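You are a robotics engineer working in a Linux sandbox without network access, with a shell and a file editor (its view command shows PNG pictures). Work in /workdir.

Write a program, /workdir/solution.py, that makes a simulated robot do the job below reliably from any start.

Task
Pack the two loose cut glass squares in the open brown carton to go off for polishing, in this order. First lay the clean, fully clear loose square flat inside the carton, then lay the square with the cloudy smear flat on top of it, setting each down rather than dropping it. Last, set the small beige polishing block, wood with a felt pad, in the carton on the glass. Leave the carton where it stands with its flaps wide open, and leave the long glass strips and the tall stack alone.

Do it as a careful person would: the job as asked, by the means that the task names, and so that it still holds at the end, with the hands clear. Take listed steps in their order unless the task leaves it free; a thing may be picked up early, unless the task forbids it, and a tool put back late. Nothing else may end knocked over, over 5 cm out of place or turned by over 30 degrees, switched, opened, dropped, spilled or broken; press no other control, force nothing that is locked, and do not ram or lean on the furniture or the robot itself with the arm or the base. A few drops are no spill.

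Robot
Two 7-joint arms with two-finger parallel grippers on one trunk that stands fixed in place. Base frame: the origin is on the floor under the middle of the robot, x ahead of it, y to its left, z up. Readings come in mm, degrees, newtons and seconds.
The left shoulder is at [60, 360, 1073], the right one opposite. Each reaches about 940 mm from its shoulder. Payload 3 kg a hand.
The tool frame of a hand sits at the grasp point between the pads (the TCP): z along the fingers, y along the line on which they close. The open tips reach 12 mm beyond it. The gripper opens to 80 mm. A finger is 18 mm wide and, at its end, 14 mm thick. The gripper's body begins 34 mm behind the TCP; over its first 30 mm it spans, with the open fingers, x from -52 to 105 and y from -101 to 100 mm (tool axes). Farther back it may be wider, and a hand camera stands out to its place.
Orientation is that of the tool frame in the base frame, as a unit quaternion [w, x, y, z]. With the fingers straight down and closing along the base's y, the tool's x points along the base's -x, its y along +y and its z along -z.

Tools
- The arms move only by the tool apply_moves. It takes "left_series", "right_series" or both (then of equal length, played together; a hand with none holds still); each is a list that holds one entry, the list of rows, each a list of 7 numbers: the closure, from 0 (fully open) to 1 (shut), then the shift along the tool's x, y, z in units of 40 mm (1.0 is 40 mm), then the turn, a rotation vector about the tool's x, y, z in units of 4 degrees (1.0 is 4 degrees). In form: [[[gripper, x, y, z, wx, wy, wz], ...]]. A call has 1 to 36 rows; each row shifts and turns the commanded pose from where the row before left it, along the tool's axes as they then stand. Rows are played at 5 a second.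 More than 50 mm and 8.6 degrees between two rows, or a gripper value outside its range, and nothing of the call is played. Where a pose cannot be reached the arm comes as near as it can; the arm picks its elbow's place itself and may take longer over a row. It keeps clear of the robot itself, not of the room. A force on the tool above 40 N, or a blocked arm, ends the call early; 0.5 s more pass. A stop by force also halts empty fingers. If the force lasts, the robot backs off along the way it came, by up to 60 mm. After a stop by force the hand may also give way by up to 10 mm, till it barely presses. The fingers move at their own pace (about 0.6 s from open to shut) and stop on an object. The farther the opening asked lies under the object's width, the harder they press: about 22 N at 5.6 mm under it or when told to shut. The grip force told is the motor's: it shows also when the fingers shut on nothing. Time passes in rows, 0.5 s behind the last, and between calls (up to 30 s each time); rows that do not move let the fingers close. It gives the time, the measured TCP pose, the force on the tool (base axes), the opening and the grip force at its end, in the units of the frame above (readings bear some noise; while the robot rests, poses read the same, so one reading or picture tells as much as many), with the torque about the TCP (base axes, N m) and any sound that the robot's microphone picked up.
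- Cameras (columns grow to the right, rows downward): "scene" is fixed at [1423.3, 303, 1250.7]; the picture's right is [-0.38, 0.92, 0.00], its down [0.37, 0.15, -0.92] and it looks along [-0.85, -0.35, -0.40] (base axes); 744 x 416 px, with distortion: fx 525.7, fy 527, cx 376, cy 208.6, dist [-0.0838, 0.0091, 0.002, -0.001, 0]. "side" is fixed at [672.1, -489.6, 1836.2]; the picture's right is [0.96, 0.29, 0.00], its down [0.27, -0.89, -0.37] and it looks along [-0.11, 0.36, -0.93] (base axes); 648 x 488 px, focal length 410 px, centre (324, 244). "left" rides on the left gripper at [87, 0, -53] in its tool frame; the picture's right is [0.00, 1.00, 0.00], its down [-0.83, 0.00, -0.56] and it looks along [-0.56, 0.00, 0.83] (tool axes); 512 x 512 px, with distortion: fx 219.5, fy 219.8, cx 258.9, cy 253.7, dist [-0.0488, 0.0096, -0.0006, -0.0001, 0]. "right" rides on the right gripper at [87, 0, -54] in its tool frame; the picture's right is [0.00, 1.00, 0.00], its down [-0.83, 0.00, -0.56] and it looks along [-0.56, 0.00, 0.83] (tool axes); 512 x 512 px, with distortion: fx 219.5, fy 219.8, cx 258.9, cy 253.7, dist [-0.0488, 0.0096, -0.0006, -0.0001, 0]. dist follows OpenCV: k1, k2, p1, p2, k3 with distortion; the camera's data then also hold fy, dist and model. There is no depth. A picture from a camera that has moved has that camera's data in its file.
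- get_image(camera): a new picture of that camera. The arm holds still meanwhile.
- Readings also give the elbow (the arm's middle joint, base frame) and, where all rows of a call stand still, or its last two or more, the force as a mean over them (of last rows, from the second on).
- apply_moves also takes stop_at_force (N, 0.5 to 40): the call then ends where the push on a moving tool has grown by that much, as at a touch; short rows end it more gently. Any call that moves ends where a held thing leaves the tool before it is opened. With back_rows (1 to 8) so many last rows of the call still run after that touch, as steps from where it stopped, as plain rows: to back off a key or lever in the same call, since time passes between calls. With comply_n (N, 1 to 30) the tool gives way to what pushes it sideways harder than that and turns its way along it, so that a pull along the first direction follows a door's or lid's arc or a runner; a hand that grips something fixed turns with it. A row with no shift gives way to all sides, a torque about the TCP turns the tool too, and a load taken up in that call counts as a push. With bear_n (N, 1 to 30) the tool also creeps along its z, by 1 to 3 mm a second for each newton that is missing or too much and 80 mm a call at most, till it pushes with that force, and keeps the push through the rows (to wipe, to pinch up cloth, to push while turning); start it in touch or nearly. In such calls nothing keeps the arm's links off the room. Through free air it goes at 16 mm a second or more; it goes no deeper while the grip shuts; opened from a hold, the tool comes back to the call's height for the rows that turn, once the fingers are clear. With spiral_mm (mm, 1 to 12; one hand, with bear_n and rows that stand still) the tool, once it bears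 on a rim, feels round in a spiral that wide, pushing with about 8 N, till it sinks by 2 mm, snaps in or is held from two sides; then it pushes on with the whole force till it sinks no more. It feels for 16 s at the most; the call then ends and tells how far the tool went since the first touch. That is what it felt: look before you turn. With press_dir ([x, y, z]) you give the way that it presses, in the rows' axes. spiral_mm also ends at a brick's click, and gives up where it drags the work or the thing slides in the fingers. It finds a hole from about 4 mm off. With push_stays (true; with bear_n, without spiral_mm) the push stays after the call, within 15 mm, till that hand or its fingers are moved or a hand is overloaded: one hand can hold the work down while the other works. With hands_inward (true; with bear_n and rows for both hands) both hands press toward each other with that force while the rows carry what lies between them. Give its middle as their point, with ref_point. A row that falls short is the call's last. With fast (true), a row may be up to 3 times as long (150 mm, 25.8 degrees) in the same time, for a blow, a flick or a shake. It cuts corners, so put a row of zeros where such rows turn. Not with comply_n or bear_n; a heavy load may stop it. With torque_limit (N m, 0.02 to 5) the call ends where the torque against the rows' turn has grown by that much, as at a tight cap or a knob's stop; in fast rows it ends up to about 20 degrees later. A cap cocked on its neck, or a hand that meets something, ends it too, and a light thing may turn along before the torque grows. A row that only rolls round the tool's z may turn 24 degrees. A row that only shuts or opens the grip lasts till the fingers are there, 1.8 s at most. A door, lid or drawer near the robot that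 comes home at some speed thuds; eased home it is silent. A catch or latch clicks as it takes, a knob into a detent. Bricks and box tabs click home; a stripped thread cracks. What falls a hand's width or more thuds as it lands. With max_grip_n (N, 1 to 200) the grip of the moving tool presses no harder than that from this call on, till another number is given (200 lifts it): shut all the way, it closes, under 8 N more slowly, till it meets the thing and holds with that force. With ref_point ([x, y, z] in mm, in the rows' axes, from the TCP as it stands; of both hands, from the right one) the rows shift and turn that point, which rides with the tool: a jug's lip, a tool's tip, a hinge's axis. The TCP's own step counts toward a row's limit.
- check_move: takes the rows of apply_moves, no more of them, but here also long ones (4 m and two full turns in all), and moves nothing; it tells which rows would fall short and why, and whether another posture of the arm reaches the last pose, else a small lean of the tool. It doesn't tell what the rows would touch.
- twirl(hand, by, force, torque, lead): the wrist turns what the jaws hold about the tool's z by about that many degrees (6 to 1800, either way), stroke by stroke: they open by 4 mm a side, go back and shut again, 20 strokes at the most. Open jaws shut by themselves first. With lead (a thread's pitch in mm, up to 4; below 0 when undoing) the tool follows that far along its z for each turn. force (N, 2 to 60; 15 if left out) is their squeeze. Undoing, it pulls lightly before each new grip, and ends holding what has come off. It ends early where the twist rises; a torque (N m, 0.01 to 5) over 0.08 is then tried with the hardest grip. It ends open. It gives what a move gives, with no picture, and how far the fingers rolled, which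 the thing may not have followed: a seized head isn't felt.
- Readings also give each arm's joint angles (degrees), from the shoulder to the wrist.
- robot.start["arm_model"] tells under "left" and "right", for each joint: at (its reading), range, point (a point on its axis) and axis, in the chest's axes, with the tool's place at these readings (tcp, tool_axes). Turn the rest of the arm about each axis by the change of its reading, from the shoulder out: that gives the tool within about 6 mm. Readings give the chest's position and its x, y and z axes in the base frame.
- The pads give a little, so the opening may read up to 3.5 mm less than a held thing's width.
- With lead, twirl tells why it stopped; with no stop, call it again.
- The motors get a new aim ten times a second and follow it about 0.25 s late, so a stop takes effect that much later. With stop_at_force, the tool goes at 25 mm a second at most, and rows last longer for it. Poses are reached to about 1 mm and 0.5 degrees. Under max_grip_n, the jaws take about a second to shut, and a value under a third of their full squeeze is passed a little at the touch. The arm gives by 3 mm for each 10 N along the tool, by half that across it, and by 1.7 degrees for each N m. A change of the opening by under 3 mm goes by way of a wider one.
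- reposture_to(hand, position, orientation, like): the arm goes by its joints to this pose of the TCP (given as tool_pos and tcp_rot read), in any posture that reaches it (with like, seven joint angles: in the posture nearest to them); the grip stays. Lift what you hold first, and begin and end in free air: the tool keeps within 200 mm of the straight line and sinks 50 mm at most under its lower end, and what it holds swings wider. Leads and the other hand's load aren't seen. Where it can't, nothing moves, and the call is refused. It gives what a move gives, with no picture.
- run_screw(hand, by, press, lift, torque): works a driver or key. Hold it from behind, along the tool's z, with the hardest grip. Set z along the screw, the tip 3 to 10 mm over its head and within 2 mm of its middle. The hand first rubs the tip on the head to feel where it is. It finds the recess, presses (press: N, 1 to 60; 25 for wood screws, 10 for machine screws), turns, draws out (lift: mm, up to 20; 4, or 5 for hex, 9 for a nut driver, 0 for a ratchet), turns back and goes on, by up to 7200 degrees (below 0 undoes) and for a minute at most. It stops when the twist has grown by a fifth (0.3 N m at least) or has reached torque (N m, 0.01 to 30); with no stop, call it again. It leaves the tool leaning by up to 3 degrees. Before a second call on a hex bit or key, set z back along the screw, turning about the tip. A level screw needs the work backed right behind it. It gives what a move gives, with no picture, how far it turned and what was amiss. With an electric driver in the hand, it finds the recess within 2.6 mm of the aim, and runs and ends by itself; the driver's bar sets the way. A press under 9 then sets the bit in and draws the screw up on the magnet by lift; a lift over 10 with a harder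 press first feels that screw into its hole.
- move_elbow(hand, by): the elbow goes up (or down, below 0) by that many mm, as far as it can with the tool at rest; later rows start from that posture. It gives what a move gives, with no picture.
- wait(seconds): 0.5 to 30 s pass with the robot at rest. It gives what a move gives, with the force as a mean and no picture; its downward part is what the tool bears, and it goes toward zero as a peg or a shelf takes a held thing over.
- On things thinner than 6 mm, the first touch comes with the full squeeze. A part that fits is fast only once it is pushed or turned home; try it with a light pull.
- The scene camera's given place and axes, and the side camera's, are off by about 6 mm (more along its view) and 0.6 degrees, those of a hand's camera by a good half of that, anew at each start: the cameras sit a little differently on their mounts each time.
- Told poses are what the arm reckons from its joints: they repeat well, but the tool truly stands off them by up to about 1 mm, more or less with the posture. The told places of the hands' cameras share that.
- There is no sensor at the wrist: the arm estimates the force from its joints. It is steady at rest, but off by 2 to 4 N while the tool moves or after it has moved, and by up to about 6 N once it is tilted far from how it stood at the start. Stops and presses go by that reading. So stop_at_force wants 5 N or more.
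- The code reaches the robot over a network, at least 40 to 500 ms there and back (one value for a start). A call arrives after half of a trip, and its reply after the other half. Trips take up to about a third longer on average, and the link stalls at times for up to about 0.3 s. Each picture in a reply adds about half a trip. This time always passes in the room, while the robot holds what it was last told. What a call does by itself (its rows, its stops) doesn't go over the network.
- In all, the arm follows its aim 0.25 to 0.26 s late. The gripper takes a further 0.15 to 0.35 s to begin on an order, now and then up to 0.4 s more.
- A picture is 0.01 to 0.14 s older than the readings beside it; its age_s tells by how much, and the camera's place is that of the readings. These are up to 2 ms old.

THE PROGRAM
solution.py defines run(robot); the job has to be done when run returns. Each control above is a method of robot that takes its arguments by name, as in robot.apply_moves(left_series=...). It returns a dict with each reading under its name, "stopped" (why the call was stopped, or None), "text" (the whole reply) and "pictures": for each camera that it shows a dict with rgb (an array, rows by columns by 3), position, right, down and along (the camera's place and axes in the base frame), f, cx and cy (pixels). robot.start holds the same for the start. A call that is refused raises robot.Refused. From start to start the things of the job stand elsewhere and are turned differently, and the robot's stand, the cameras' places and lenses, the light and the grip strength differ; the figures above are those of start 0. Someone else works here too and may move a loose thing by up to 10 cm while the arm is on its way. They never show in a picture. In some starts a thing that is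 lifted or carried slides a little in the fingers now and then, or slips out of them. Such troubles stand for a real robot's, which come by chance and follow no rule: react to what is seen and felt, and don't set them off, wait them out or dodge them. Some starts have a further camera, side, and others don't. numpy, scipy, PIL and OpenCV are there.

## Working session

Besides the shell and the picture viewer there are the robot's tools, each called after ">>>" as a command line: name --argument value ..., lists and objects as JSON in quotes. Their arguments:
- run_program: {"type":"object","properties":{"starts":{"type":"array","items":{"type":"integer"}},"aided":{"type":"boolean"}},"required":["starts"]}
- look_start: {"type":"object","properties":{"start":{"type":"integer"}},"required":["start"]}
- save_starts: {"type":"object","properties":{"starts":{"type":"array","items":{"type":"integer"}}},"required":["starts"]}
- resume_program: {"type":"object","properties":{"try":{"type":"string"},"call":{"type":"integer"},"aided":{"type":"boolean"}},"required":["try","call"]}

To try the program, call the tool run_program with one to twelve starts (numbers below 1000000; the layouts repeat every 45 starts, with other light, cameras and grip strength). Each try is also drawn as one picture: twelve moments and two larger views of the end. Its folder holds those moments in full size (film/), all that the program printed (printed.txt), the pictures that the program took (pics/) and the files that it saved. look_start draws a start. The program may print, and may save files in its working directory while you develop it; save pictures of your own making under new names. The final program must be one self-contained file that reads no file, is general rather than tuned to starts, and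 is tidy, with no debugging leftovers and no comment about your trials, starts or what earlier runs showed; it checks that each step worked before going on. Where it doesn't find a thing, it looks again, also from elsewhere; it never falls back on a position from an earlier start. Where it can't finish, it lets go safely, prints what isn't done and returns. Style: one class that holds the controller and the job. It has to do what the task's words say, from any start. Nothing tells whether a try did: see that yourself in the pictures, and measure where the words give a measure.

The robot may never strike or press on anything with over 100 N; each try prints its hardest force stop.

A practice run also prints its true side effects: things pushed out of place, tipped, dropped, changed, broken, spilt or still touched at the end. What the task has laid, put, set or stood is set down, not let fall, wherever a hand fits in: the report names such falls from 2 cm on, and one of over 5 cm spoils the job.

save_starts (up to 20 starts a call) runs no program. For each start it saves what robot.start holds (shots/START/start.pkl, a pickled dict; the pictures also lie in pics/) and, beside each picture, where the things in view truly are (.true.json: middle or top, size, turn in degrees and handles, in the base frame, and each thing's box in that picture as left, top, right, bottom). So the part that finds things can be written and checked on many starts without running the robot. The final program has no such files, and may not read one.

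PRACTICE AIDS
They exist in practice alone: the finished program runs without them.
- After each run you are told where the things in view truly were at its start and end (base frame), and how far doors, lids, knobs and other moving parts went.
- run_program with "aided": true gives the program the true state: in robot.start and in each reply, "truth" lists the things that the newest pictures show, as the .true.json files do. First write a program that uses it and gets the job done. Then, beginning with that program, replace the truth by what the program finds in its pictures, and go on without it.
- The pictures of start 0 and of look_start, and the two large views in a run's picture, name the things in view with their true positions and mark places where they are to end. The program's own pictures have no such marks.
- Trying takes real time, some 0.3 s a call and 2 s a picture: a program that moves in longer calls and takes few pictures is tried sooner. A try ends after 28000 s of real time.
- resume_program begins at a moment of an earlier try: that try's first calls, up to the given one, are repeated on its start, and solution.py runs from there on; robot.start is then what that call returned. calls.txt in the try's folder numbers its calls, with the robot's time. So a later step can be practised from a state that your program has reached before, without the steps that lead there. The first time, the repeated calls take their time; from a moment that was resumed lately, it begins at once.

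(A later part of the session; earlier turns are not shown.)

```bash
cd /workdir && cat src/d_see.py src/d_see2.py
```

```text
    # ------------------------------------------------------------------ cameras

    def look(self, hand):
        picture = self.call('get_image', camera=hand)['pictures'][hand]
        position, axes = self.pose(hand)
        told = np.column_stack([picture['right'], picture['down'], picture['along']])
        self.mount.setdefault(hand, ((picture['position'] - position) @ axes, axes.T @ told))
        return self.with_maps(dict(picture, hand=hand, pose=(position, axes), opening=self.readings[hand + '_opening']))

    def with_maps(self, view):
        """Adds the maps that things are found in. Most are blank where the hand itself shows."""
        red, green, blue = cv2.split((view['rgb'] * self.balance[view['hand']]).astype(np.float32) + 6)
        grey = (red + green + blue) / 3
        teal, yellow = (green - red) / grey, (green - blue) / grey
        shown = np.ones_like(grey)
        shown[int(0.77 * len(grey)):] = np.nan
        self.blank(view, shown, hand_boxes(view['opening'])[-6:], *view['pose'], 4)
        return dict(view, whole=np.log(grey), green=np.clip(teal / 0.25, 0, 1), band=green - red,
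                    grey=np.log(grey) * shown, teal=teal * shown, yellow=yellow * shown,
                    brown=np.clip(np.minimum((yellow - teal) / 0.5, yellow / 0.2), 0, 1) * shown)

    def blank(self, view, values, parts, position, axes, margin):
        for centre, attitude, half in parts:
            corners = self.project(view, position + (centre + CORNERS * (half + margin) @ attitude.T) @ axes.T)
            cv2.fillConvexPoly(values, cv2.convexHull(corners.astype(np.int32)), np.nan)

    def camera(self, view):
        (position, axes), (offset, attitude) = view['pose'], self.mount[view['hand']]
        return position + axes @ offset, axes @ attitude

    def project(self, view, points):
        position, axes = self.camera(view)
        local = ((points - position) @ axes).astype(np.float32)
        x, y = np.clip(np.moveaxis(local[..., :2] / np.maximum(local[..., 2:], 1e-3), -1, 0), -3, 3)
        k1, k2, p1, p2, k3 = map(float, view.get('dist', [0] * 5))
        r = x * x + y * y
        gain = 1 + r * (k1 + r * (k2 + r * k3)) + 2 * p1 * y + 2 * p2 * x
        return np.stack([view['f'] * (x * gain + p2 * r) + view['cx'],
                         view.get('fy', view['f']) * (y * gain + p1 * r) + view['cy']], -1)

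    def sample(self, view, name, points):
        """A map's values where these points show; not a number where they don't."""
        pixels = self.project(view, points)
        rows = pixels.reshape(len(pixels), -1, 2)
        return cv2.remap(view[name], rows, None, cv2.INTER_LINEAR, borderValue=np.nan).reshape(pixels.shape[:-1])

    def texture(self, view, points):
        """The fine pattern of brightness at a grid of points, with even contrast."""
        values = self.sample(view, 'grey', points)
        detail = cv2.GaussianBlur(values, (7, 7), 0.8) - cv2.blur(np.nan_to_num(values), (7, 7))
        return detail / np.sqrt(cv2.GaussianBlur(np.nan_to_num(detail) ** 2, None, 4) + 1e-5)

    def match_texture(self, views):
        """For pairs of views, the rays (in camera axes) that meet at the same bits of the table."""
        points = grid(AREA, 1.5, self.top)
        matches = []
        for (a, first), (b, second) in combinations([(view, self.texture(view, points)) for view in views], 2):
            pairs = []
            for i, j in product(*(range(30, size - 30, 24) for size in first.shape)):
                patch, field = first[i - 18:i + 19, j - 18:j + 19], second[i - 28:i + 29, j - 28:j + 29]
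                if np.isnan(patch).any() or np.isnan(field).any():
                    continue
                scores = cv2.matchTemplate(field, patch, cv2.TM_CCOEFF_NORMED)
                u, v = np.unravel_index(scores.argmax(), scores.shape)
                if scores[u, v] > 0.4 and 0 < min(u, v) and max(u, v) < 20:
                    offset = [u + summit(scores[u - 1:u + 2, v]) - 10, v + summit(scores[u, v - 1:v + 2]) - 10, 0]
                    pairs.append([points[i, j], points[i, j] + 1.5 * np.array(offset)])
            if pairs:
                matches.append([(view, (seen - self.camera(view)[0]) @ self.camera(view)[1])
                                for view, seen in zip((a, b), np.swapaxes(pairs, 0, 1))])
        return matches

    def place_camera(self, view):
        """Finds where a camera sits from the outer edges and the tips of its open hand's dark pads."""
        sides, ones = np.array([[1], [-1]]), np.ones(8)
        edges = np.concatenate([vec(9, 48.9 * sides, np.linspace(-3, 6, 8)), vec(9, sides * np.linspace(42.5, 47, 8), 8.9)])
        outward = np.concatenate([vec(0, sides * ones, 0), vec(0, 0 * sides, ones)])
        position, axes = view['pose']

        def cost(*shift):
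            points = edges - vec(*shift)[:, None, None]
            return sum(-np.sign(reach) * self.sample(view, 'whole', position + (points + reach * outward) @ axes.T).mean((1, 2))
                       for reach in (-1.4, -0.6, 0.6, 1.4))
        return minimise(cost, [(-11, 11)] * 3, 60, 40)[1]

    def calibrate(self, views):
        """Finds the table's height, as the level at which the views agree, and how the cameras sit on their mounts."""
        def agreement(height):
            textures = [self.texture(view, grid(AREA, 5, height)) for view in views]
            return sum(np.nansum(a * b) for a, b in combinations(textures, 2))

        def misfit(values):
            self.top = values[6]
            for hand, twist in zip(HANDS, values[:6].reshape(2, 3)):
                self.mount[hand] = self.mount[hand][0], before[hand][1] @ Rotation.from_rotvec(np.radians(twist)).as_matrix()
            parts = [values[:6]]
            for pair in matches:
                ends = []
                for view, rays in pair:
                    position, axes = self.camera(view)
                    rays = rays @ axes.T
                    ends.append(position + rays * (self.top - position[2]) / rays[:, 2:])
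                parts.append((ends[0] - ends[1])[:, :2].ravel())
            return np.concatenate(parts)

        for first in (True, False):
            for hand in HANDS:
                shift = np.median([self.place_camera(view) for view in views if view['hand'] == hand], 0)
                self.mount[hand] = self.mount[hand][0] + shift, self.mount[hand][1]
            if first:
                self.top = max(self.shoulder['left'][2] - np.arange(150, 450, 5.0), key=agreement)
            before, matches = dict(self.mount), self.match_texture(views)
            if sum(len(pair[0][1]) for pair in matches) < 100:
                raise RuntimeError('the table was not found')
            misfit(least_squares(misfit, np.r_[np.zeros(6), self.top], loss='soft_l1', f_scale=0.8).x)
        for hand in HANDS:
            tints = np.array([[view[name][::4, ::4] for view in views if view['hand'] == hand] for name in ('teal', 'yellow')])
            teal, yellow = np.median(tints[:, np.abs(tints).max(0) < 0.12], -1)
            self.balance[hand] = self.balance[hand] * [1 + teal, 1, 1 + yellow]

    def contrast(self, views, name, parts, position, axes, reaches):
        """How sharply a map falls off across the edges of boxes at an array of poses, less what is missing inside."""
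        inside, outside = (position[:, None] + points @ np.swapaxes(axes, 1, 2) for points in probes(parts, reaches))
        total = 0
        for view in views:
            within, beyond = self.sample(view, name, inside), self.sample(view, name, outside)
            total += np.nan_to_num(within - beyond).mean(-1) - 0.3 * np.nan_to_num(1 - within).mean(-1)
        return total / len(views)

    def fit_spot(self, views, name, parts, guess, shift, twist):
        """The spot near a guess at which boxes match a map best, and the score of that match."""
        for reaches, spread in (([4, 10], [shift, shift, twist]), ([1, 2.5], [6, 6, 6])):
            score, guess = minimise(lambda x, y, yaw: -self.contrast(views, name, parts, vec(x, y, self.top), turn(Z, yaw), reaches),
                                    np.column_stack([guess - spread, guess + spread]), 30, 22)
        return guess, -score

    def densest(self, views, name, height, size):
        """The place on the table above which most views show most of a map."""
        points = grid((self.edge + 20, *AREA[1:]), 5, self.top + height)
        layers = np.array([self.sample(view, name, points) for view in views])
        votes = (np.nan_to_num(layers) - 2 * np.nan_to_num(1 - layers)).sum(0)
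        votes = cv2.GaussianBlur(np.maximum(votes, 0), None, size / 5)
        return np.r_[points.reshape(-1, 3)[votes.argmax(), :2], 0]

    def without(self, views, parts, spot):
        """The views, blank where a thing stands in the way."""
        for view in views:
            shown = np.ones_like(view['grey'])
            self.blank(view, shown, parts, np.r_[spot[:2], self.top], turn(Z, spot[2]), 3)
            yield {**view, **{name: view[name] * shown for name in ('grey', 'teal', 'yellow', 'brown')}}

    def plan_view(self, views, name, points):
        """A map at a grid of points, the nearest views counting most."""
        values = np.array([self.sample(view, name, points) for view in views])
        weights = np.array([(300 / norm(points - self.camera(view)[0])) ** 2 for view in views]) * np.isfinite(values)
        return ((np.nan_to_num(values) * weights).sum(0) / (weights.sum(0) + 1e-9)).astype(np.float32)

    def find_edge(self, views):
        """The table's near edge is the sharpest change of colour ahead of the robot."""
        points = grid((AREA[0], 700, -450, 450), 1, self.top)
        profile = np.median(self.plan_view(views, 'teal', points), 1)
        return points[2 + np.abs(profile[4:] - profile[:-4]).argmax(), 0, 0]

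    def square_candidates(self, views, area, height):
        """Spots where four green lines form a square and end at its corners, with the strength of the faintest."""
        step = SIDE / 72
        points = grid(area, step, height + PANE / 2)
        teal = self.plan_view(views, 'teal', points)
        size = int(np.hypot(*teal.shape)) + 100
        best, best_yaw = np.zeros_like(teal), np.zeros_like(teal)
        for yaw in np.arange(0, 90, 2.0):
            warp = cv2.getRotationMatrix2D((teal.shape[1] / 2, teal.shape[0] / 2), -yaw, 1)
            warp[:, 2] += (size - np.array(teal.shape[::-1])) / 2
            turned = cv2.warpAffine(teal, warp, (size, size))
            sides = []
            for axis in (0, 1):
                lines = ndimage.uniform_filter1d(turned, 21, axis)
                ridge = np.clip(lines - np.maximum(np.roll(lines, 3, 1 - axis), np.roll(lines, -3, 1 - axis)), -0.01, 0.04)
                line, near = (ndimage.maximum_filter1d(ridge, width, 1 - axis) for width in (3, 9))
                side = ((line + np.roll(line, 21, axis) + np.roll(line, -21, axis)) / 3
                        - 0.8 * np.maximum(np.roll(near, 52, axis), np.roll(near, -52, axis)))
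                sides += [np.roll(side, across, 1 - axis) for across in (36, -36)]
            score = (np.sum(sides, 0) - np.max(sides, 0)) / 3
            score = cv2.warpAffine(score, warp, teal.shape[::-1], flags=cv2.WARP_INVERSE_MAP | cv2.INTER_LINEAR)
            best_yaw[score > best] = yaw
            best = np.maximum(best, score)
        peaks = np.argwhere((best == ndimage.maximum_filter(best, 61)) & (best > 0.002))
        return sorted(((best[i, j], np.r_[points[i, j, :2], best_yaw[i, j]]) for i, j in peaks), key=lambda entry: -entry[0])

    def fit_square(self, views, guess, height, spread=(5, 5, 4), on_card=False):
        """The spot near a guess at which a square's outline shows best, and how well its sides show, the faintest first.

        On the table the outline is a green line; on card it is a step to a paler brown.
        """
        outward = apply(turn(Z, [0, 90, 180, 270]), X)[:, None]
        outline = outward * SIDE / 2 + np.cross(Z, outward) * np.linspace(-48, 48, 17)[:, None] + Z * PANE / 2

        def sides(x, y, yaw):
            total = 0
            for view, reach in product(views, (1.2, 3.5)):
                on, out, within = (self.sample(view, 'teal', vec(x, y, height)[:, None, None]
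                                               + apply(turn(Z, yaw)[:, None, None], outline + shift * outward))
                                   for shift in (0, reach, -reach))
                total += np.clip(np.nan_to_num((on + within) / 2 - out if on_card else on - (out + within) / 2), -0.05, 0.15).mean(-1)
            return total / len(views) / 2
        _, spot = minimise(lambda *where: -np.sqrt(np.maximum(sides(*where), 0) + 0.002).sum(-1),
                           np.column_stack([guess - spread, guess + spread]), 24, 20)
        return spot, np.sort(sides(*spot[:, None])[0])

    def smear(self, views, spot, height):
        """How much yellower and paler a square's middle is than its rim, in the view that shows least of that."""
        ring = apply(turn(Z, spot[2] + np.arange(0, 360, 10.0)), X)
        square = ring / np.abs(ring @ turn(Z, spot[2])).max(-1, keepdims=True)
        points = np.r_[spot[:2], height + PANE] + np.array([8 * ring, 16 * ring, 44 * square, 48 * square])
        found = []
        for view in views:
            values = np.array([self.sample(view, name, points).reshape(2, -1) for name in ('grey', 'yellow', 'teal')])
            if np.isfinite(values).all():
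                found.append(np.median(values, -1) @ [1, -1])
        return np.array(found)

    def find_strips(self, views):
        """Boxes round the green lines that belong to no loose square."""
        points = grid((self.edge + 8, 950, *AREA[2:]), 1.5, self.top + PANE / 2)
        teal = cv2.GaussianBlur(self.plan_view(views, 'teal', points), None, 1.3)
        lines = cv2.morphologyEx(teal, cv2.MORPH_TOPHAT, np.ones((9, 9))) > 0.022
        for spot in self.squares.values():
            lines &= np.abs((points - np.r_[spot[:2], 0]) @ turn(Z, spot[2]))[..., :2].max(-1) > SIDE / 2 + 7
        labels, _ = ndimage.label(lines, np.ones((3, 3)))
        strips = []
        for index, where in enumerate(ndimage.find_objects(labels), 1):
            centre, size, yaw = cv2.minAreaRect(points[where][labels[where] == index, :2].astype(np.float32))
            if max(size) > 50:
                strips.append(self.on_table([*centre, yaw], [*size, PANE]))
        return strips

    def band_widths(self, view, rays):
        """How wide the green band that starts between the fingers looks along rays in the tool's middle plane."""
        step = 0.002
        points = self.camera(view)[0] + 100 * (rays[:, None] + np.arange(-0.24, 0.24, step)[:, None] * Y) @ view['pose'][1].T
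        green = np.nan_to_num(self.sample(view, 'green', points))
        patches, _ = ndimage.label(ndimage.binary_opening(cv2.blur(green, (3, 3)) > 0.5, np.ones((3, 7))))
        between = patches[40:70, 60:-60]
        band = patches == np.bincount(between[between > 0], minlength=2)[1:].argmax() + 1
        slopes = ndimage.gaussian_filter(np.nan_to_num(self.sample(view, 'band', points)), (2, 1.5), (0, 1))
        near = ndimage.maximum_filter1d(band, 9, 1)
        near[:, [0, -1]] = False
        sides = np.clip([(slopes * near).argmax(1), (slopes * near).argmin(1)], 1, band.shape[1] - 2)
        first, second = (side + summit([slopes[np.arange(len(rays)), side + k] for k in (-1, 0, 1)]) for side in sides)
        rough = step * band.sum(1)
        return np.select([rough < 0.024, rough < 0.14], [0, step * np.maximum(second - first, 1)], np.nan)

    def measure_grip(self, view, plan):
        """The lean, offset and bite of the pinched square. It shows edge on, as a band that is wider where it is nearer."""
        eye = self.mount['left'][0] * [1, 0, 1]
        rays = apply(turn(Y, np.arange(-np.degrees(np.arctan2(eye[0] - 22, -34 - eye[2])), 14, 0.25)), Z)
        widths = self.band_widths(view, rays)
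        planned = np.array([plan['lean'], plan['offset'], plan['bite']])

        def cost(lean, offset, bite, gain):
            position, attitude = square_grip(plan['roll'], lean, offset, bite)
            origin, directions = (position + attitude @ eye)[:, None, :2], (rays @ np.swapaxes(attitude, 1, 2))[..., :2] + 1e-9
            enter = ((-np.sign(directions) * SIDE / 2 - origin) / directions).max(-1)
            leave = ((np.sign(directions) * SIDE / 2 - origin) / directions).min(-1)
            expected = np.where(enter < leave, gain[:, None] * PANE / np.maximum(enter, 10), 0)
            misfit = np.nanmean(np.minimum(np.abs(expected - widths), np.where(expected * widths > 0, 0.006, 0.015)), -1)
            return 1e4 * misfit + 0.3 * np.abs(lean - planned[0]) + 0.5 * np.abs(offset - planned[1]) + 20 * np.abs(gain - 1)

        misfit, found = minimise(cost, [*np.column_stack([planned - [25, 20, 25], planned + [25, 20, 10]]), (0.88, 1.12)], 30, 45)
        self.dbg=(misfit,widths,cost,found[3])
        return found[:3]
```

```bash
cd /workdir && cat src/d_see3.py src/e_job.py
```

```text
    # ------------------------------------------------------------------ finding things

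    def overlook(self, hand, nearer=0):
        """Three views of one side of the table."""
        views = []
        for x, y, z, yaw in OVERLOOKS[hand]:
            self.swing(hand, self.chest + [x - nearer, y, z], turn(Z, yaw + nearer / 3) @ DOWN, 80)
            views.append(self.look(hand))
        return views

    def bearing(self, hand, spot):
        return heading(spot[:2] - self.shoulder[hand][:2])

    def look_at(self, hand, spot, yaw):
        """A view of a spot from above, looking along yaw. The hand leans outward as far as its reach demands."""
        bearing = self.bearing(hand, spot)
        last_joint = np.clip(wrap(HANDS[hand] * (yaw - bearing) + 45) - 45, ROLL_RANGE[0] + 20, ROLL_RANGE[1] - 20)
        axes = turn(Z, bearing) @ turn(Y, -np.arange(0, 44, 3.0)) @ turn(Z, HANDS[hand] * last_joint) @ DOWN
        position = np.r_[spot[:2], self.top] - apply(axes, self.mount[hand][0] + (300 if hand == 'left' else 200) * GAZE)
        index = np.argmin(excess(self.stretch(hand, position, axes)[0], REACH - 15))
        self.swing(hand, position[index], axes[index], 80)
        return self.look(hand)

    def survey(self):
        """Finds the table and what stands on it."""
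        views = self.overlook('right') + self.overlook('left')
        self.calibrate(views)
        views = [self.with_maps(view) for view in views]
        self.edge = self.find_edge(views)
        self.find_carton(views[3:])
        self.stack, score = self.fit_spot(views[3:], 'green', [box(STACK * Z / 2, STACK)], self.densest(views[3:], 'green', 60, 30), 60, 45)
        self.fixtures = [self.on_table(self.stack, STACK + 8)] if score > 0.03 else []
        self.find_block(views[3:])
        self.find_squares(views, set(ORDER[:2]))
        self.fixtures += self.find_strips(self.unhidden(views))

    def unhidden(self, views):
        """The views without the carton and the stack."""
        return list(self.without(self.without(views, carton_shape(), self.carton), [box(STACK * Z / 2, STACK + 12)], self.stack))

    def find_carton(self, views):
        for nearer in (70, None):
            spot, score = self.fit_spot(views, 'brown', carton_shape(), self.densest(views, 'brown', 70, 45), 60, 90)
            if score > 0.07:
                break
            if nearer is None:
                raise RuntimeError('the carton was not found')
            views = self.overlook('left', nearer)
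        self.carton = spot if self.carton is None else np.r_[spot[:2], self.carton[2] + wrap(spot[2] - self.carton[2], 180)]

    def block_in(self, views):
        views = self.unhidden(views)
        return self.fit_spot(views, 'brown', WOOD, self.densest(views, 'brown', 22, 15), 40, 90)

    def find_block(self, views):
        for nearer in (0, 70, None):
            spot, score = self.block_in(views)
            if score > (0.04 if len(views) > 1 else 0.1):
                self.block = spot
                return
            if nearer is None:
                raise RuntimeError('the block was not found')
            views = self.overlook('left', nearer)

    def squares_in(self, view, near):
        """The loose squares that a close view shows round a spot, by name."""
        found = {}
        area = np.repeat(near[:2], 2) + [-190, 190, -190, 190]
        for score, spot in self.square_candidates([view], area, self.top)[:2]:
            spot, sides = self.fit_square([view], spot, self.top)
            tints = self.smear([view], spot, self.top)
            if score > 0.015 and sides[1] > 0.02 and len(tints):
                found.setdefault(ORDER[1] if tints[0, 1] > 0.018 and tints[0, 0] > 0.1 else ORDER[0], spot)
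        return found

    def find_squares(self, views, names):
        """Takes a close look at the likely places till the named squares are found."""
        missing = set(names)
        for nearer in (70, None):
            for _, spot in self.square_candidates(self.unhidden(views), (self.edge - 60, 950, -700, 700), self.top)[:4]:
                hand = 'left' if spot[1] > 60 else 'right'
                found = self.squares_in(self.unhidden([self.look_at(hand, spot, 0)])[0], spot)
                self.squares.update({name: found[name] for name in missing & set(found)})
                missing -= set(found)
                if not missing:
                    return
            if nearer is None:
                raise RuntimeError(f'the {" and the ".join(sorted(missing))} could not be found')
            views = self.overlook('right', nearer) + self.overlook('left', nearer)

    def find_square(self, name):
        """Looks at a square where it last was, and all over the table if it is gone."""
        spot = self.squares.pop(name, None)
        for yaw in () if spot is None else (0, 35):
            found = self.squares_in(self.look_at('right', spot, yaw), spot)
            self.squares.update({other: found[other] for other in found if other not in self.packed})
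            if name in found:
                return
        self.find_squares(self.overlook('right') + self.overlook('left'), {name})

    def carton_in(self, view):
        """The carton's spot in a close view that may show a held square, or None if it isn't near where it was."""
        held = cv2.dilate((cv2.blur(view['green'], (3, 3)) > 0.4).astype(np.uint8), np.ones((7, 7)))
        view = dict(view, brown=np.where(held, np.float32('nan'), view['brown']))
        spot, score = self.fit_spot([view], 'brown', carton_shape(), self.carton, 15, 8)
        return spot if score > 0.08 and norm((spot - self.carton)[:2]) < 13 else None

    def look_into_carton(self, aside):
        for _ in range(2):
            far = norm(self.carton[:2] - self.shoulder['left'][:2]) > 790
            yaw = self.bearing('left', self.carton) - 170 if far else self.carton[2] + self.end
            view = self.look_at('left', self.carton, yaw + aside)
            spot = self.carton_in(view)
            if spot is not None:
                self.carton = spot
                return view
            self.find_carton(self.overlook('left'))
        raise RuntimeError('the carton was not found')

    def shows_packed(self, view, name):
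        """Whether a view into the carton shows a thing lying in it. Each square pales the brown floor, the block doesn't."""
        floor = self.top + FLOOR + PANE * min(1, ORDER.index(name))
        spot, sides = self.fit_square([view], self.carton, floor, (18, 10, 9), on_card=True)
        if name == 'block':
            points = np.r_[spot[:2], floor] + grid((-46, 46, -46, 46), 2, PANE) @ turn(Z, spot[2]).T
            brown = self.sample(view, 'yellow', points) - self.sample(view, 'teal', points)
            return np.mean(brown > 0.48) > 0.2
        return sides[1] > 0.035 and (name == ORDER[0] or (self.smear([view], spot, floor)[..., 2:] > 0.05).any())

    # ------------------------------------------------------------------ the job

    def slide(self, hand, points, axes, opening, depth, is_there):
        """Sets the finger tips on a thing at the first pose and draws it along the others, aiming depth deeper.

        Returns how far the hand took it. A stop only ends the stroke, as a look follows anyway.
        """
        self.swing(hand, points[0] + 60 * Z, axes[0], opening)
        self.move(hand, points[0] + 8 * Z, step=18)
        if self.shift(hand, -13 * Z, step=1.5, stop_at_force=6) and is_there(self.look(hand)):
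            drop = (self.pose(hand)[0] - points[0] - depth) * Z
            with suppress(RuntimeError):
                self.follow(hand, [(point + drop, attitude, None) for point, attitude in zip(points, axes)], step=6, spin=2, rest=1)
        self.shift(hand, 55 * Z, step=15)
        return (self.pose(hand)[0] - points[0]) * [1, 1, 0]

    def bring_to_edge(self, name, plan):
        """Slides a square till it overhangs the table's edge as the planned pinch needs it."""
        def is_there(view):
            spot, sides = self.fit_square([view], way[0], self.top, (9, 9, 6))
            return sides[2] > 0.02 and norm((spot - way[0])[:2]) < 6

        for _ in range(8):
            self.find_square(name)
            way = self.plan_slide(name, plan)
            if way is None:
                return self.park('right')
            self.squares[name] = way[0] + self.slide('right', *self.plan_touch(way), SPREAD, 6, is_there)
        raise RuntimeError(f'the {name} could not be slid to the edge')

    def check_hold(self, name):
        if abs(self.readings['left_opening'] + 0.5 - (BLOCK[1] if name == 'block' else PANE)) > 2.5:
            raise RuntimeError(f'the {name} is not between the fingers')

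    def pinch_square(self, name, plan):
        position, axes = self.pinch_pose(self.squares[name], plan)
        before = position - 50 * axes[:, 2]
        self.reposture('left', before + 190 * Z, axes, PINCH_POSTURE - [0, 0, 0, 0, 0, 0, plan['roll']])
        self.move('left', before, axes, 30, step=30)
        if self.move('left', position, step=10, stop_at_force=8):
            raise RuntimeError(f'the fingers met something on their way to the {name}')
        self.move('left', opening=0, rest=3)
        self.check_hold(name)

    def regrip(self, name, plan, view):
        """The plan for a square as it now lies in the fingers."""
        self.check_hold(name)
        cost, plan = self.plan_laying([plan['yaw']], [plan['roll']], self.measure_grip(view, plan))
        if cost > 75:
            raise RuntimeError(f'the {name} lies badly in the fingers')
        return plan

    def stand_square(self, name, plan):
        """Lowers the held square into the carton till its foot is on the floor, and returns the plan as it then is."""
        view = self.look('left')
        if self.carton_in(view) is None:
            raise RuntimeError('the carton is not where it was')
        plan = self.regrip(name, plan, view)
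        position, axes, _ = self.laying_way(**plan)
        self.way_back += [(position[i], axes[i], None) for i in range(3)]
        self.move('left', position[0], axes[0], step=15)
        touched = self.move('left', position[1], axes[1], step=5, spin=2, stop_at_force=6)
        self.check_hold(name)
        if touched:
            raise RuntimeError(f'the {name} met the rim')
        plan.update(zip(('lean', 'offset', 'bite'), self.measure_grip(self.look('left'), plan)))
        position, axes, _ = self.laying_way(**plan)
        ahead = turn(Z, plan['yaw']) @ X
        if not self.move('left', position[2] - 6 * ahead + 6 * Z, axes[2], step=5, spin=2, stop_at_force=6):
            self.follow('left', [(position[2] + 1.5 * ahead + rise * Z, None, None) for rise in (3, -1)], step=1.5, stop_at_force=6)
        self.check_hold(name)
        if self.pose('left')[0][2] > position[2, 2] + 16:
            raise RuntimeError(f'the {name} did not get down to the floor of the carton')
        return plan

    def lower_square(self, plan):
        """Lets the standing square's upper edge down on one finger."""
        position, axes, gap = self.laying_way(**plan)
        position += turn(Z, plan['yaw']) @ X
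        self.move('left', opening=gap[3], rest=2)
        self.way_back = []
        self.follow('left', zip(position[4:], axes[4:], gap[4:]), step=3, spin=2)
        self.shift('left', -10 * axes[-1][:, 2], step=1.5)

    def pack_square(self, name):
        yaws = [self.carton[2] + self.end] if self.packed else [self.carton[2], self.carton[2] + 180]
        _, plan = self.plan_laying(yaws, (0, 180))
        self.end = plan['yaw'] - self.carton[2]
        self.park('left')
        self.bring_to_edge(name, plan)
        self.pinch_square(name, plan)
        self.way_back = way = self.square_carry(plan)
        self.follow('left', way[1:2], step=10)
        self.follow('left', way[2:6], rest=1)
        self.regrip(name, plan, self.look('left'))
        self.follow('left', way[6:], rest=1)
        self.lower_square(self.stand_square(name, plan))

    def reach_block(self):
        """Brings the open hand over the block, after drawing it out if it lies too tightly. Returns the plan and the lift."""
        def is_there(view):
            spot, score = self.block_in([view])
            return score < 0.2 or norm((spot - self.block)[:2]) < 10      # a flap may hide it

        free_cost, free = self.plan_setting()
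        for _ in range(5):
            self.find_block([self.look_at('left', self.block, heading(self.carton - self.block))])
            cost, plan = self.plan_setting(self.block)
            if cost > free_cost + 5:
                points, axes, opening = self.plan_block_slide(self.block_grip(*free[:3]))
                self.block = self.block + self.slide('left', points, [axes] * len(points), opening, 4, is_there)
                continue
            grip = self.block_grip(*plan[:3])
            end = min((0, 180), key=lambda end: self.picking_cost(self.block[None], grip, end)[0])
            position, axes = self.picking_way(self.block, grip, end)
            self.swing('left', position[-1], axes[-1], 80)
            self.move('left', position[1], step=25, rest=1)
            if is_there(self.look('left')):
                return plan, (position, axes)
            self.move('left', position[-1], step=25)
        raise RuntimeError('the block could not be reached')

    def pack_block(self, name):
        plan, lift = self.reach_block()
        if self.move('left', lift[0][0], step=8, stop_at_force=8):
            raise RuntimeError('the fingers met something on their way to the block')
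        self.move('left', opening=0, rest=3)
        self.way_back = way = self.block_carry(plan, lift)
        self.check_hold(name)
        self.follow('left', way[1:], step=25, rest=1)
        self.check_hold(name)
        position, axes, *_ = self.setting_way(*plan)
        if not self.follow('left', [(position[1], axes[1], None), (position[0] + 5 * Z, axes[0], None)], step=5, stop_at_force=6):
            self.move('left', position[0] - 2 * Z, axes[0], step=1.2, stop_at_force=6)
        self.check_hold(name)
        if self.pose('left')[0][2] > position[0, 2] + 20:
            raise RuntimeError('the block did not get down to the glass')
        self.move('left', opening=BLOCK[1] + 9, rest=3)
        self.way_back = []
        self.follow('left', [(position[1], None, None), (position[-1], None, None)], step=10)

    def put_back(self):
        """Takes what the left hand still holds back the way that it came, and sets it down."""
        way, self.way_back = self.way_back, []
        if way and self.readings['left_opening'] > 2:
            nearest = np.argmin([norm(position - self.pose('left')[0]) for position, _, _ in way])
            with suppress(RuntimeError):
                self.follow('left', way[nearest:0:-1], step=20)
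            self.shift('left', (way[0][0] - self.pose('left')[0] - 1) * Z, step=2, stop_at_force=6)
            self.move('left', opening=min(80, self.readings['left_opening'] + 22), rest=3)

    def withdraw(self):
        """Empties the hands and takes them back and up, clear of everything."""
        self.put_back()
        for hand in HANDS:
            position, axes = self.pose(hand)
            if position[2] < self.top + 110:
                way = [position - 30 * axes[:, 2], position - 70 * axes[:, 2] + 60 * Z]
                self.follow(hand, [(self.drawn_in(hand, point, axes, 0), None, None) for point in way], step=15)

    def is_packed(self, name):
        return any(self.shows_packed(self.look_into_carton(aside), name) for aside in (0, 40))

    def attempt(self, step, *arguments):
        try:
            return step(*arguments)
        except RuntimeError as error:
            print(f'A step failed: {error}.')

    def pack(self, name):
        """Packs one thing, and tries again till the carton is seen to hold it."""
        for _ in range(5):
            self.attempt(self.pack_block if name == 'block' else self.pack_square, name)
            self.attempt(self.withdraw)
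            if self.attempt(self.is_packed, name):
                self.packed.append(name)
                self.squares.pop(name, None)
                return
        raise RuntimeError(f'the {name} could not be packed')

    def run(self):
        try:
            self.survey()
            self.look_into_carton(0)
            for name in ORDER:
                self.pack(name)
        except RuntimeError as error:
            print(f'Stopped, as {error}. Not packed: {", ".join(ORDER[len(self.packed):])}.')
        for hand in HANDS:
            with suppress(RuntimeError):
                self.park(hand)
```

```bash
cd /workdir && cat src/z_aided.py dv.py ed.py build.sh q1.py; ls runs | tail -40
```

```text
import sys, pickle, time, traceback
if __name__!='solution':
    LOG=open('log.txt','w',buffering=1); _print=print
    def print(*a):
        _print(*a,file=LOG)
        if str(a[0]).startswith(('A step','Stopped')): _print(*a)
np.set_printoptions(precision=1, suppress=True, linewidth=220)
NAMES={'block':'felt polishing block','clear square':'single glass square','smeared square':'smeared glass square','carton':'small carton_top'}
def caller(skip=('follow','move','shift','swing','look','call','look_at')):
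    return [f.name for f in traceback.extract_stack()[:-1] if f.name not in skip and not f.name.startswith('<')][-1]
class Dev(Packer):
    def __init__(s,robot):
        s.truth={}; s.note(robot.start); super().__init__(robot); s.cur='clear square'; s.n=0; s.calls=0
    def note(s,r):
        for x in r.get('truth',[]): s.truth[x['name']+('_top' if 'top' in x else '')]=x
    def call(s,control,**a):
        r=super().call(control,**a); s.note(r); s.calls+=1
        if r.get('stopped') and ('stop_at_force' not in a or 'left the' in r['stopped']): print('   STOP',caller(),r['stopped'][:90])
        for l in r['text'].split('\n'):
            if 'sound' in l or 'heard' in l or 'out of reach' in l: print('   ',caller(),l)
        return r
    def follow(s,hand,way,**k):
        way=list(way); g=[w[0] for w in way if w[0] is not None]
        try: touched=super().follow(hand,way,**k)
        finally:
            c=caller()
            if g and not s.readings['stopped'] and c!='slide' and norm(g[-1]-s.pose(hand)[0])>3: print('   SHORT',c,hand,g[-1],s.pose(hand)[0],s.readings[hand+'_joint angles'])
        if hand=='left' and c in ('pack_square','stand_square','lower_square','pack_block','carry_square','pick_block','set_block','put_back','withdraw'): s.mark(c[:5]+(' T' if touched else ''))
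        if c=='slide' and (touched or k.get('spin')==2): print('   touch' if touched else '   drag','z %.1f'%s.pose(hand)[0][2],s.readings[hand+'_contact_force'])
        return touched
    def spot(s,n):
        t=s.truth.get(NAMES[n]); return np.full(3,np.nan) if t is None else np.array([*t.get('centre',t.get('top'))[:2],t['yaw']])
    def err(s,n,spot):
        d=spot-s.spot(n); d[2]=wrap(d[2],90); return d
    def look(s,hand):
        v=super().look(hand); s.n+=1
        d={k:x for k,x in v.items() if k not in('whole','band','green','grey','teal','yellow','brown','rgb')}
        d['png']=cv2.imencode('.png',v['rgb'])[1]
        d['state']={k:getattr(s,k) for k in ('mount','balance','top','edge','carton','block','stack','squares','fixtures','packed','end','cur')}; d['truth']=s.truth; d['plan']=getattr(s,'plan',None); d['call']=s.calls
        pickle.dump(d,open('%02d_%s.pkl'%(s.n,caller()),'wb')); return v
    def survey(s):
        super().survey()
        print('survey top %.1f edge %.0f'%(s.top,s.edge),'carton',s.err('carton',s.carton),'block',s.err('block',s.block),[s.err(n,p) for n,p in s.squares.items()],len(s.fixtures))
    def plan_laying(s,yaws,rolls,grip=None):
        c,p=super().plan_laying(yaws,rolls,grip); s.plan=dict(p); print('plan %.1f'%c,np.array(list(p.values()))); return c,p
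    def plan_setting(s,spot=None,grip=None):
        c,p=super().plan_setting(spot,grip); print('setting %.1f'%c,spot,p); return c,p
    def find_square(s,n):
        p=s.squares.get(n); super().find_square(n); print('square',n,s.squares[n],'err',s.err(n,s.squares[n]),'expected',p,'#',s.n)
    def fit_spot(s,views,name,parts,guess,*a):
        spot,score=super().fit_spot(views,name,parts,guess,*a)
        if name=='brown': n='carton' if len(parts)==3 else 'block'; print('   fit',n,caller(('fit_spot',)),'%.2f'%score,s.err(n,spot),'#',s.n)
        return spot,score
    def fit_square(s,*a,**k):
        spot,sides=super().fit_square(*a,**k)
        if caller(('fit_square',)) in('is_there','shows_packed'): print('   there',(sides*100),s.err(s.cur,spot),'#',s.n)
        return spot,sides
    def shows_packed(s,v,n):
        r=super().shows_packed(v,n); print('PACKED',n,r,s.truth and [s.truth[NAMES[n]][k] for k in ('tilt','foot_top_z')]); return r
    def plan_touch(s,way):
        p,A=super().plan_touch(way); print('touch plan',way[0],way[-1],'yaw %.0f pitch %.0f'%(heading(A[-1][:,1])-90,np.degrees(np.arccos(-A[-1][2,2]))),'st %.0f'%s.stretch('right',p,A)[0].max()); return p,A
    def pack_square(s,n): s.cur=n; return super().pack_square(n)
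    def pack_block(s,n): s.cur='block'; return super().pack_block(n)
    def true_grip(s,plan):
        g=s.truth[NAMES[s.cur]]; p,R=s.pose('left'); c=(np.array(g['centre'])-p)@R
        def yaw(l):
            A=R@square_grip(plan['roll'],l,0,0)[1].T
            return min(abs(wrap(heading(A[:,0])-g['yaw'],90)),abs(wrap(heading(A[:,1])-g['yaw'],90)))
        lean=min(plan['lean']+np.arange(-20,20,0.1),key=lambda l:yaw(l)+0.01*abs(l-plan['lean']))
        H=square_grip(plan['roll'],lean,0,0)[1]; q=-H@c
        bite=(q[0]+SIDE/2)/H[0,2]
        return np.array([lean,q[1]-bite*H[1,2],bite])
    def measure_grip(s,view,plan):
        g=super().measure_grip(view,plan); o,A=square_grip(plan['roll'],*g); p,R=s.pose('left')
        print('grip',np.array(g),'centre err',(-o@A-(np.array(s.truth[NAMES[s.cur]]['centre'])-p)@R)[[0,2]] if s.truth else '','misfit %.1f'%(1e4*s.dbg[0]),'#',s.n); return g
    def mark(s,tag):
        if not s.truth: return print(tag,'t %.0f'%s.readings['t'],'op',s.readings['left_opening'])
        g=s.truth[NAMES[s.cur]]; p,R=s.pose('left')
        print(tag.ljust(7),'t %.0f'%s.readings['t'],'inhand',(np.array(g['centre'])-p)@R,'yaw',g['yaw'],'tilt',g['tilt'],g['foot_top_z'],'carton',-s.err('carton',s.carton),'op',s.readings['left_opening'],'st %.0f'%s.stretch('left',p,R)[0])
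def run(robot):
    d=Dev(robot); d.run(); print('end t',d.readings['t'],'calls',d.calls)
from solution import *
import pickle,glob,time,os,copy
from tr import start
from mont import mont
np.set_printoptions(precision=2,suppress=True,linewidth=200)
class Rb: start=start(0)
NAMES={'clear square':'single glass square','smeared square':'smeared glass square','block':'felt polishing block','clear':'single glass square','smeared':'smeared glass square','carton':'small carton_top'}
def load(f):
    d=pickle.load(open(f,'rb')); P=Packer(Rb)
    for k,x in d['state'].items(): setattr(P,k,x)
    d['rgb']=cv2.imdecode(d['png'],-1); return P,P.with_maps(d)
def files(run,pat='*'): return sorted(glob.glob(f'/workdir/runs/{run}/*_{pat}.pkl'))
def num(run,n): return glob.glob(f'/workdir/runs/{run}/{n:02d}_*.pkl')[0]
def tspot(v,n):
    t=v['truth'][NAMES[n]]; return np.array([*t.get('centre',t.get('top'))[:2],t['yaw']])
def bgr(v,tag=None):
    im=v['rgb'][...,::-1].copy()
    if tag: cv2.putText(im,str(tag),(5,im.shape[0]-10),0,0.7,(0,255,255),2)
    return im
def sub(f,a,b):
    f='/workdir/src/'+f
    s=open(f).read(); assert s.count(a)==1,(f,a,s.count(a)); open(f,'w').write(s.replace(a,b))
def between(f,a,b,new):
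    f='/workdir/src/'+f
    s=open(f).read(); i=s.index(a); j=s.index(b,i+1) if b else len(s); open(f,'w').write(s[:i]+new+s[j:])
#!/bin/bash
# usage: build.sh tail-file
cd /workdir/src; cat a_head.py b_ctl.py c_plan.py $(ls d_*.py 2>/dev/null) e_job.py "$@" > ../solution.py; python3 -m py_compile ../solution.py
from dv import *
ims=[]
for f in files('026_start53','look_into_carton')[1:3]+files('026_start55','look_into_carton')[1:3]+files('026_start50','look_into_carton')[-3:]+files('026_start50','reach_block')[-1:]:
    P,v=load(f); ims.append(bgr(v,f.split('/')[-2][4:]+' '+f.split('/')[-1][:2]))
mont(ims,4,'v/a.png',0.9)
013_start49
013_start50
013_start51
013_start71
013_start77
014_start45
015_start45
016_start45
017_start45
017_start47
017_start71
017_start77
018_start71
019_start45
019_start59
019_start66
019_start71
019_start77
019_start78
020_start45
021_start45
021_start46
021_start48
021_start49
021_start59
021_start66
022_start45
023_start45
024_start45
025_start45
026_start48
026_start50
026_start51
026_start52
026_start53
026_start54
026_start55
026_start56
026_start57
026_start58
```

```bash
cd /workdir && sed -n 1,60p src/c_plan.py; cat mont.py; nproc; free -g
```

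```text
    # ------------------------------------------------------------------ planning

    def on_table(self, spot, size):
        return box([spot[0], spot[1], self.top + size[2] / 2], size, turn(Z, spot[2]))

    def carton_boxes(self, spot):
        """Walls and flaps."""
        base, axes = np.array([spot[0], spot[1], self.top]), turn(Z, spot[2])
        length, width, height = CARTON
        parts = []
        for s in (1, -1):
            flap = axes @ turn(X, s * FLAP_RISE)
            parts += [box(base + axes @ [s * (length - WALL) / 2, 0, height / 2], [WALL, width, height], axes),
                      box(base + axes @ [0, s * (width - WALL) / 2, height / 2], [length, WALL, height], axes),
                      box(base + axes @ [0, s * width / 2, height] + flap @ [0, s * FLAP / 2, 0],
                          [length + 1, FLAP + 1, 6], flap)]
        return parts

    def obstacles(self, with_block=True):
        table = box([self.edge + 1000, 0, self.top - 50], [2000, 3000, 100])
        block = [self.on_table(self.block, BLOCK)] if with_block else []
        return [table] + self.carton_boxes(self.carton) + self.fixtures + block

    def laying_way(self, yaw, roll, lean, offset, bite, steep, slope, last, opening, short):
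        """Hand poses and openings that bring a square into the carton and lay it down.

        The square's foot points along yaw and comes to stand against the far wall (or short of it),
        steep degrees from flat. The fingers hold its upper edge as in square_grip. They open, and the
        edge rides on the lower pad, whose pitch goes to slope, till the square is last degrees from
        flat. The first three poses are above the carton, just inside it and standing on its floor.
        """
        lean, offset, bite, steep, slope, last, opening, short = (
            np.asarray(value, float)[..., None] for value in (lean, offset, bite, steep, slope, last, opening, short))
        t = np.r_[0, 0, 0, np.linspace(0, 1, 9)]
        pinched = np.arange(len(t)) < 3
        rise, back, flatter = (np.r_[a, b, np.zeros(len(t) - 2)] for a, b in ((80, 30), (25, 10), (12, 0)))
        released = steep - np.degrees((opening - PANE) / 2 / SIDE)
        tilt = np.radians(np.where(pinched, steep - flatter, released + (last - released) * t))
        pitch = turn(Y, steep - flatter + (slope - steep) * np.minimum(1, 1.6 * t))
        gap = np.where(pinched, PANE, opening)
        along_pad = -bite * np.maximum(0, 1 - 4 * t) + 9 * t ** 3
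        foot = CARTON[0] / 2 - WALL - PANE * np.sin(tilt) - back - short * (1 - t)
        upper_edge = vec(foot - SIDE * np.cos(tilt), offset, rise + SIDE * np.sin(tilt))
        axes = pitch @ turn(Z, lean) @ LEVEL @ turn(Z, roll)
        position = upper_edge + pitch[..., 2] * gap[..., None] / 2 - axes[..., 2] * along_pad[..., None]
        floor = np.r_[self.carton[:2], self.top + FLOOR + PANE * len(self.packed)]
        return floor + position @ turn(Z, yaw).T, turn(Z, yaw) @ axes, gap

    def plan_laying(self, yaws, rolls, grip=None):
        """The cost and the parameters of laying_way that let the square go lowest, with the hand clear and in reach."""
        obstacles, plans = self.obstacles(), []
        bounds = [(-35, 35), (-38, 38), (5, 14)] if grip is None else [(value, value) for value in grip]
        bounds += [(45, 75), (45, 64), (20, 44), (14, 60), (0, 10)]
        for yaw, roll in product(yaws, rolls):
            def cost(*values):
                lean, offset, bite, steep, slope, last, opening, short = values
                position, axes, gap = self.laying_way(yaw, roll, *values)
                room = clearance(position, axes, hand_boxes(gap), obstacles).min(-1)
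                stretch, last_joint = self.stretch('left', position, axes)
                unwound = np.abs(last_joint[:, 0] + 45 + roll / 2)
import sys, cv2, numpy as np
def mont(ims, cols, out=None, scale=1):
    h=max(i.shape[0] for i in ims); w=max(i.shape[1] for i in ims)
    rows=(len(ims)+cols-1)//cols
    M=np.zeros((rows*h,cols*w,3),np.uint8)
    for k,i in enumerate(ims):
        if i.ndim==2: i=np.dstack([i]*3)
        M[k//cols*h:k//cols*h+i.shape[0],k%cols*w:k%cols*w+i.shape[1]]=i
    if scale!=1: M=cv2.resize(M,None,fx=scale,fy=scale,interpolation=cv2.INTER_AREA if scale<1 else cv2.INTER_CUBIC)
    if out: cv2.imwrite(out,M)
    return M
if __name__=='__main__':
    out,cols,scale=sys.argv[1],int(sys.argv[2]),float(sys.argv[3])
    mont([cv2.imread(f) for f in sys.argv[4:]],cols,out,scale)
2
               total        used        free      shared  buff/cache   available
Mem:               3           0           3           0           0           3
Swap:              0           0           0
```

```bash
cd /workdir && for r in runs/021_* runs/026_*; do echo $r: $(ls $r | grep pkl | sort -n | sed 's/.pkl//' | tr '\n' ' ' | cut -c1-900); done
```

```text
runs/021_start45: 01_overlook 02_overlook 03_overlook 04_overlook 05_overlook 06_overlook 07_find_squares 08_find_squares 09_look_into_carton 10_find_square 11_slide 12_find_square 13_slide 14_find_square 15_pack_square 16_stand_square 17_stand_square 18_look_into_carton 19_find_square 20_slide 21_look_into_carton 22_look_into_carton 23_find_square 24_slide 25_look_into_carton 26_look_into_carton 27_find_square 28_slide 29_find_square 30_slide 31_find_square 32_pack_square 33_stand_square 34_stand_square 35_look_into_carton 36_reach_block 37_reach_block 38_reach_block 39_reach_block 40_look_into_carton
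runs/021_start46: 01_overlook 02_overlook 03_overlook 04_overlook 05_overlook 06_overlook 07_find_squares 08_find_squares 09_look_into_carton 10_find_square 11_slide 12_find_square 13_slide 14_find_square 15_pack_square 16_stand_square 17_stand_square 18_look_into_carton 19_find_square 20_slide 21_find_square 22_pack_square 23_stand_square 24_stand_square 25_look_into_carton 26_reach_block 27_reach_block
runs/021_start48: 01_overlook 02_overlook 03_overlook 04_overlook 05_overlook 06_overlook 07_find_squares 08_find_squares 09_look_into_carton 10_find_square 11_slide 12_find_square 13_slide 14_find_square 15_pack_square 16_stand_square 17_stand_square 18_look_into_carton 19_find_square 20_slide 21_find_square 22_slide 23_find_square 24_pack_square 25_stand_square 26_stand_square 27_look_into_carton 28_reach_block 29_slide 30_reach_block 31_slide 32_reach_block 33_slide 34_reach_block 35_slide 36_reach_block 37_slide
runs/021_start49: 01_overlook 02_overlook 03_overlook 04_overlook 05_overlook 06_overlook 07_find_squares 08_find_squares 09_look_into_carton 10_find_square 11_slide 12_find_square 13_pack_square 14_stand_square 15_stand_square 16_look_into_carton 17_find_square 18_slide 19_find_square 20_slide 21_find_square 22_pack_square 23_stand_square 24_stand_square 25_look_into_carton 26_reach_block 27_reach_block 28_look_into_carton
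runs/021_start59: 01_overlook 02_overlook 03_overlook 04_overlook 05_overlook 06_overlook 07_find_squares 08_find_squares 09_look_into_carton 10_find_square 11_slide 12_find_square 13_slide 14_find_square 15_pack_square 16_stand_square 17_stand_square 18_look_into_carton 19_find_square 20_slide 21_find_square 22_slide 23_find_square 24_pack_square 25_stand_square 26_stand_square 27_look_into_carton 28_reach_block 29_reach_block 30_slide 31_reach_block 32_slide 33_reach_block 34_slide 35_reach_block 36_slide 37_look_into_carton 38_look_into_carton 39_reach_block 40_reach_block 41_look_into_carton 42_look_into_carton 43_reach_block 44_reach_block 45_look_into_carton
runs/021_start66: 01_overlook 02_overlook 03_overlook 04_overlook 05_overlook 06_overlook 07_find_squares 08_look_into_carton 09_find_square 10_find_square 11_overlook 12_overlook 13_overlook 14_overlook 15_overlook 16_overlook 17_find_squares 18_slide 19_find_square 20_slide 21_find_square 22_pack_square 23_stand_square 24_stand_square 25_look_into_carton 26_find_square 27_slide 28_find_square 29_slide 30_find_square 31_pack_square 32_stand_square 33_stand_square 34_look_into_carton 35_reach_block 36_reach_block 37_look_into_carton
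runs/026_start48: 01_overlook 02_overlook 03_overlook 04_overlook 05_overlook 06_overlook 07_find_squares 08_find_squares 09_look_into_carton 10_find_square 11_slide 12_find_square 13_slide 14_find_square 15_pack_square 16_stand_square 17_stand_square 18_look_into_carton 19_find_square 20_slide 21_find_square 22_slide 23_find_square 24_pack_square 25_stand_square 26_stand_square 27_look_into_carton 28_reach_block 29_slide 30_reach_block 31_reach_block 32_look_into_carton
runs/026_start50: 01_overlook 02_overlook 03_overlook 04_overlook 05_overlook 06_overlook 07_find_squares 08_find_squares 09_look_into_carton 10_find_square 11_slide 12_find_square 13_slide 14_find_square 15_pack_square 16_stand_square 17_stand_square 18_look_into_carton 19_find_square 20_slide 21_find_square 22_slide 23_find_square 24_pack_square 25_stand_square 26_stand_square 27_look_into_carton 28_reach_block 29_reach_block 30_look_into_carton
runs/026_start51: 01_overlook 02_overlook 03_overlook 04_overlook 05_overlook 06_overlook 07_find_squares 08_find_squares 09_look_into_carton 10_find_square 11_slide 12_find_square 13_slide 14_find_square 15_pack_square 16_stand_square 17_stand_square 18_look_into_carton 19_find_square 20_slide 21_find_square 22_slide 23_find_square 24_pack_square 25_stand_square 26_stand_square 27_look_into_carton 28_reach_block 29_reach_block 30_look_into_carton
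runs/026_start52: 01_overlook 02_overlook 03_overlook 04_overlook 05_overlook 06_overlook 07_find_squares 08_find_squares 09_look_into_carton 10_find_square 11_slide 12_find_square 13_pack_square 14_stand_square 15_stand_square 16_look_into_carton 17_find_square 18_slide 19_find_square 20_slide 21_find_square 22_pack_square 23_stand_square 24_stand_square 25_look_into_carton 26_reach_block 27_reach_block 28_reach_block 29_reach_block 30_look_into_carton
runs/026_start53: 01_overlook 02_overlook 03_overlook 04_overlook 05_overlook 06_overlook 07_find_squares 08_find_squares 09_look_into_carton 10_find_square 11_slide 12_find_square 13_pack_square 14_stand_square 15_stand_square 16_look_into_carton 17_look_into_carton 18_find_square 19_find_square 20_overlook 21_overlook 22_overlook 23_overlook 24_overlook 25_overlook 26_find_squares 27_find_squares 28_find_squares 29_find_squares 30_slide 31_find_square 32_find_square 33_overlook 34_overlook 35_overlook 36_overlook 37_overlook 38_overlook 39_find_squares 40_find_squares 41_find_squares 42_find_squares 43_overlook 44_overlook 45_overlook 46_overlook 47_overlook 48_overlook 49_find_squares 50_find_squares 51_find_squares 52_find_squares 53_look_into_carton 54_look_into_carton 55_overlook 56_overlook 57_overlook 58_overlook 59_overlook 60_overlook 61_find_squares 62_find_squares 63_find_squares 64_find_squar
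runs/026_start54: 01_overlook 02_overlook 03_overlook 04_overlook 05_overlook 06_overlook 07_find_squares 08_find_squares 09_look_into_carton 10_find_square 11_slide 12_find_square 13_slide 14_find_square 15_pack_square 16_stand_square 17_stand_square 18_look_into_carton 19_find_square 20_slide 21_find_square 22_slide 23_find_square 24_pack_square 25_stand_square 26_stand_square 27_look_into_carton 28_reach_block 29_reach_block 30_look_into_carton
runs/026_start55: 01_overlook 02_overlook 03_overlook 04_overlook 05_overlook 06_overlook 07_find_squares 08_find_squares 09_look_into_carton 10_find_square 11_slide 12_find_square 13_slide 14_find_square 15_pack_square 16_stand_square 17_stand_square 18_look_into_carton 19_look_into_carton 20_find_square 21_find_square 22_overlook 23_overlook 24_overlook 25_overlook 26_overlook 27_overlook 28_find_squares 29_find_squares 30_find_squares 31_find_squares 32_overlook 33_overlook 34_overlook 35_overlook 36_overlook 37_overlook 38_find_squares 39_find_squares 40_find_squares 41_find_squares 42_look_into_carton 43_look_into_carton 44_overlook 45_overlook 46_overlook 47_overlook 48_overlook 49_overlook 50_find_squares 51_find_squares 52_find_squares 53_find_squares 54_overlook 55_overlook 56_overlook 57_overlook 58_overlook 59_overlook 60_find_squares 61_find_squares 62_find_squares 63_find_squares 64_look_into
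runs/026_start56: 01_overlook 02_overlook 03_overlook 04_overlook 05_overlook 06_overlook 07_find_squares 08_find_squares 09_look_into_carton 10_find_square 11_slide 12_find_square 13_slide 14_find_square 15_pack_square 16_stand_square 17_stand_square 18_look_into_carton 19_find_square 20_slide 21_find_square 22_slide 23_find_square 24_pack_square 25_stand_square 26_stand_square 27_look_into_carton 28_reach_block 29_reach_block 30_look_into_carton
runs/026_start57: 01_overlook 02_overlook 03_overlook 04_overlook 05_overlook 06_overlook 07_find_squares 08_find_squares 09_look_into_carton 10_find_square 11_slide 12_find_square 13_pack_square 14_stand_square 15_stand_square 16_look_into_carton 17_find_square 18_slide 19_find_square 20_slide 21_find_square 22_pack_square 23_stand_square 24_stand_square 25_look_into_carton 26_reach_block 27_reach_block 28_look_into_carton 29_look_into_carton 30_reach_block 31_slide 32_reach_block 33_reach_block 34_look_into_carton
runs/026_start58: 01_overlook 02_overlook 03_overlook 04_overlook 05_overlook 06_overlook 07_find_squares 08_find_squares 09_look_into_carton 10_find_square 11_slide 12_find_square 13_slide 14_find_square 15_slide 16_find_square 17_pack_square 18_stand_square 19_stand_square 20_look_into_carton 21_find_square 22_slide 23_find_square 24_slide 25_find_square 26_pack_square 27_stand_square 28_stand_square 29_look_into_carton 30_reach_block 31_reach_block 32_look_into_carton
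```

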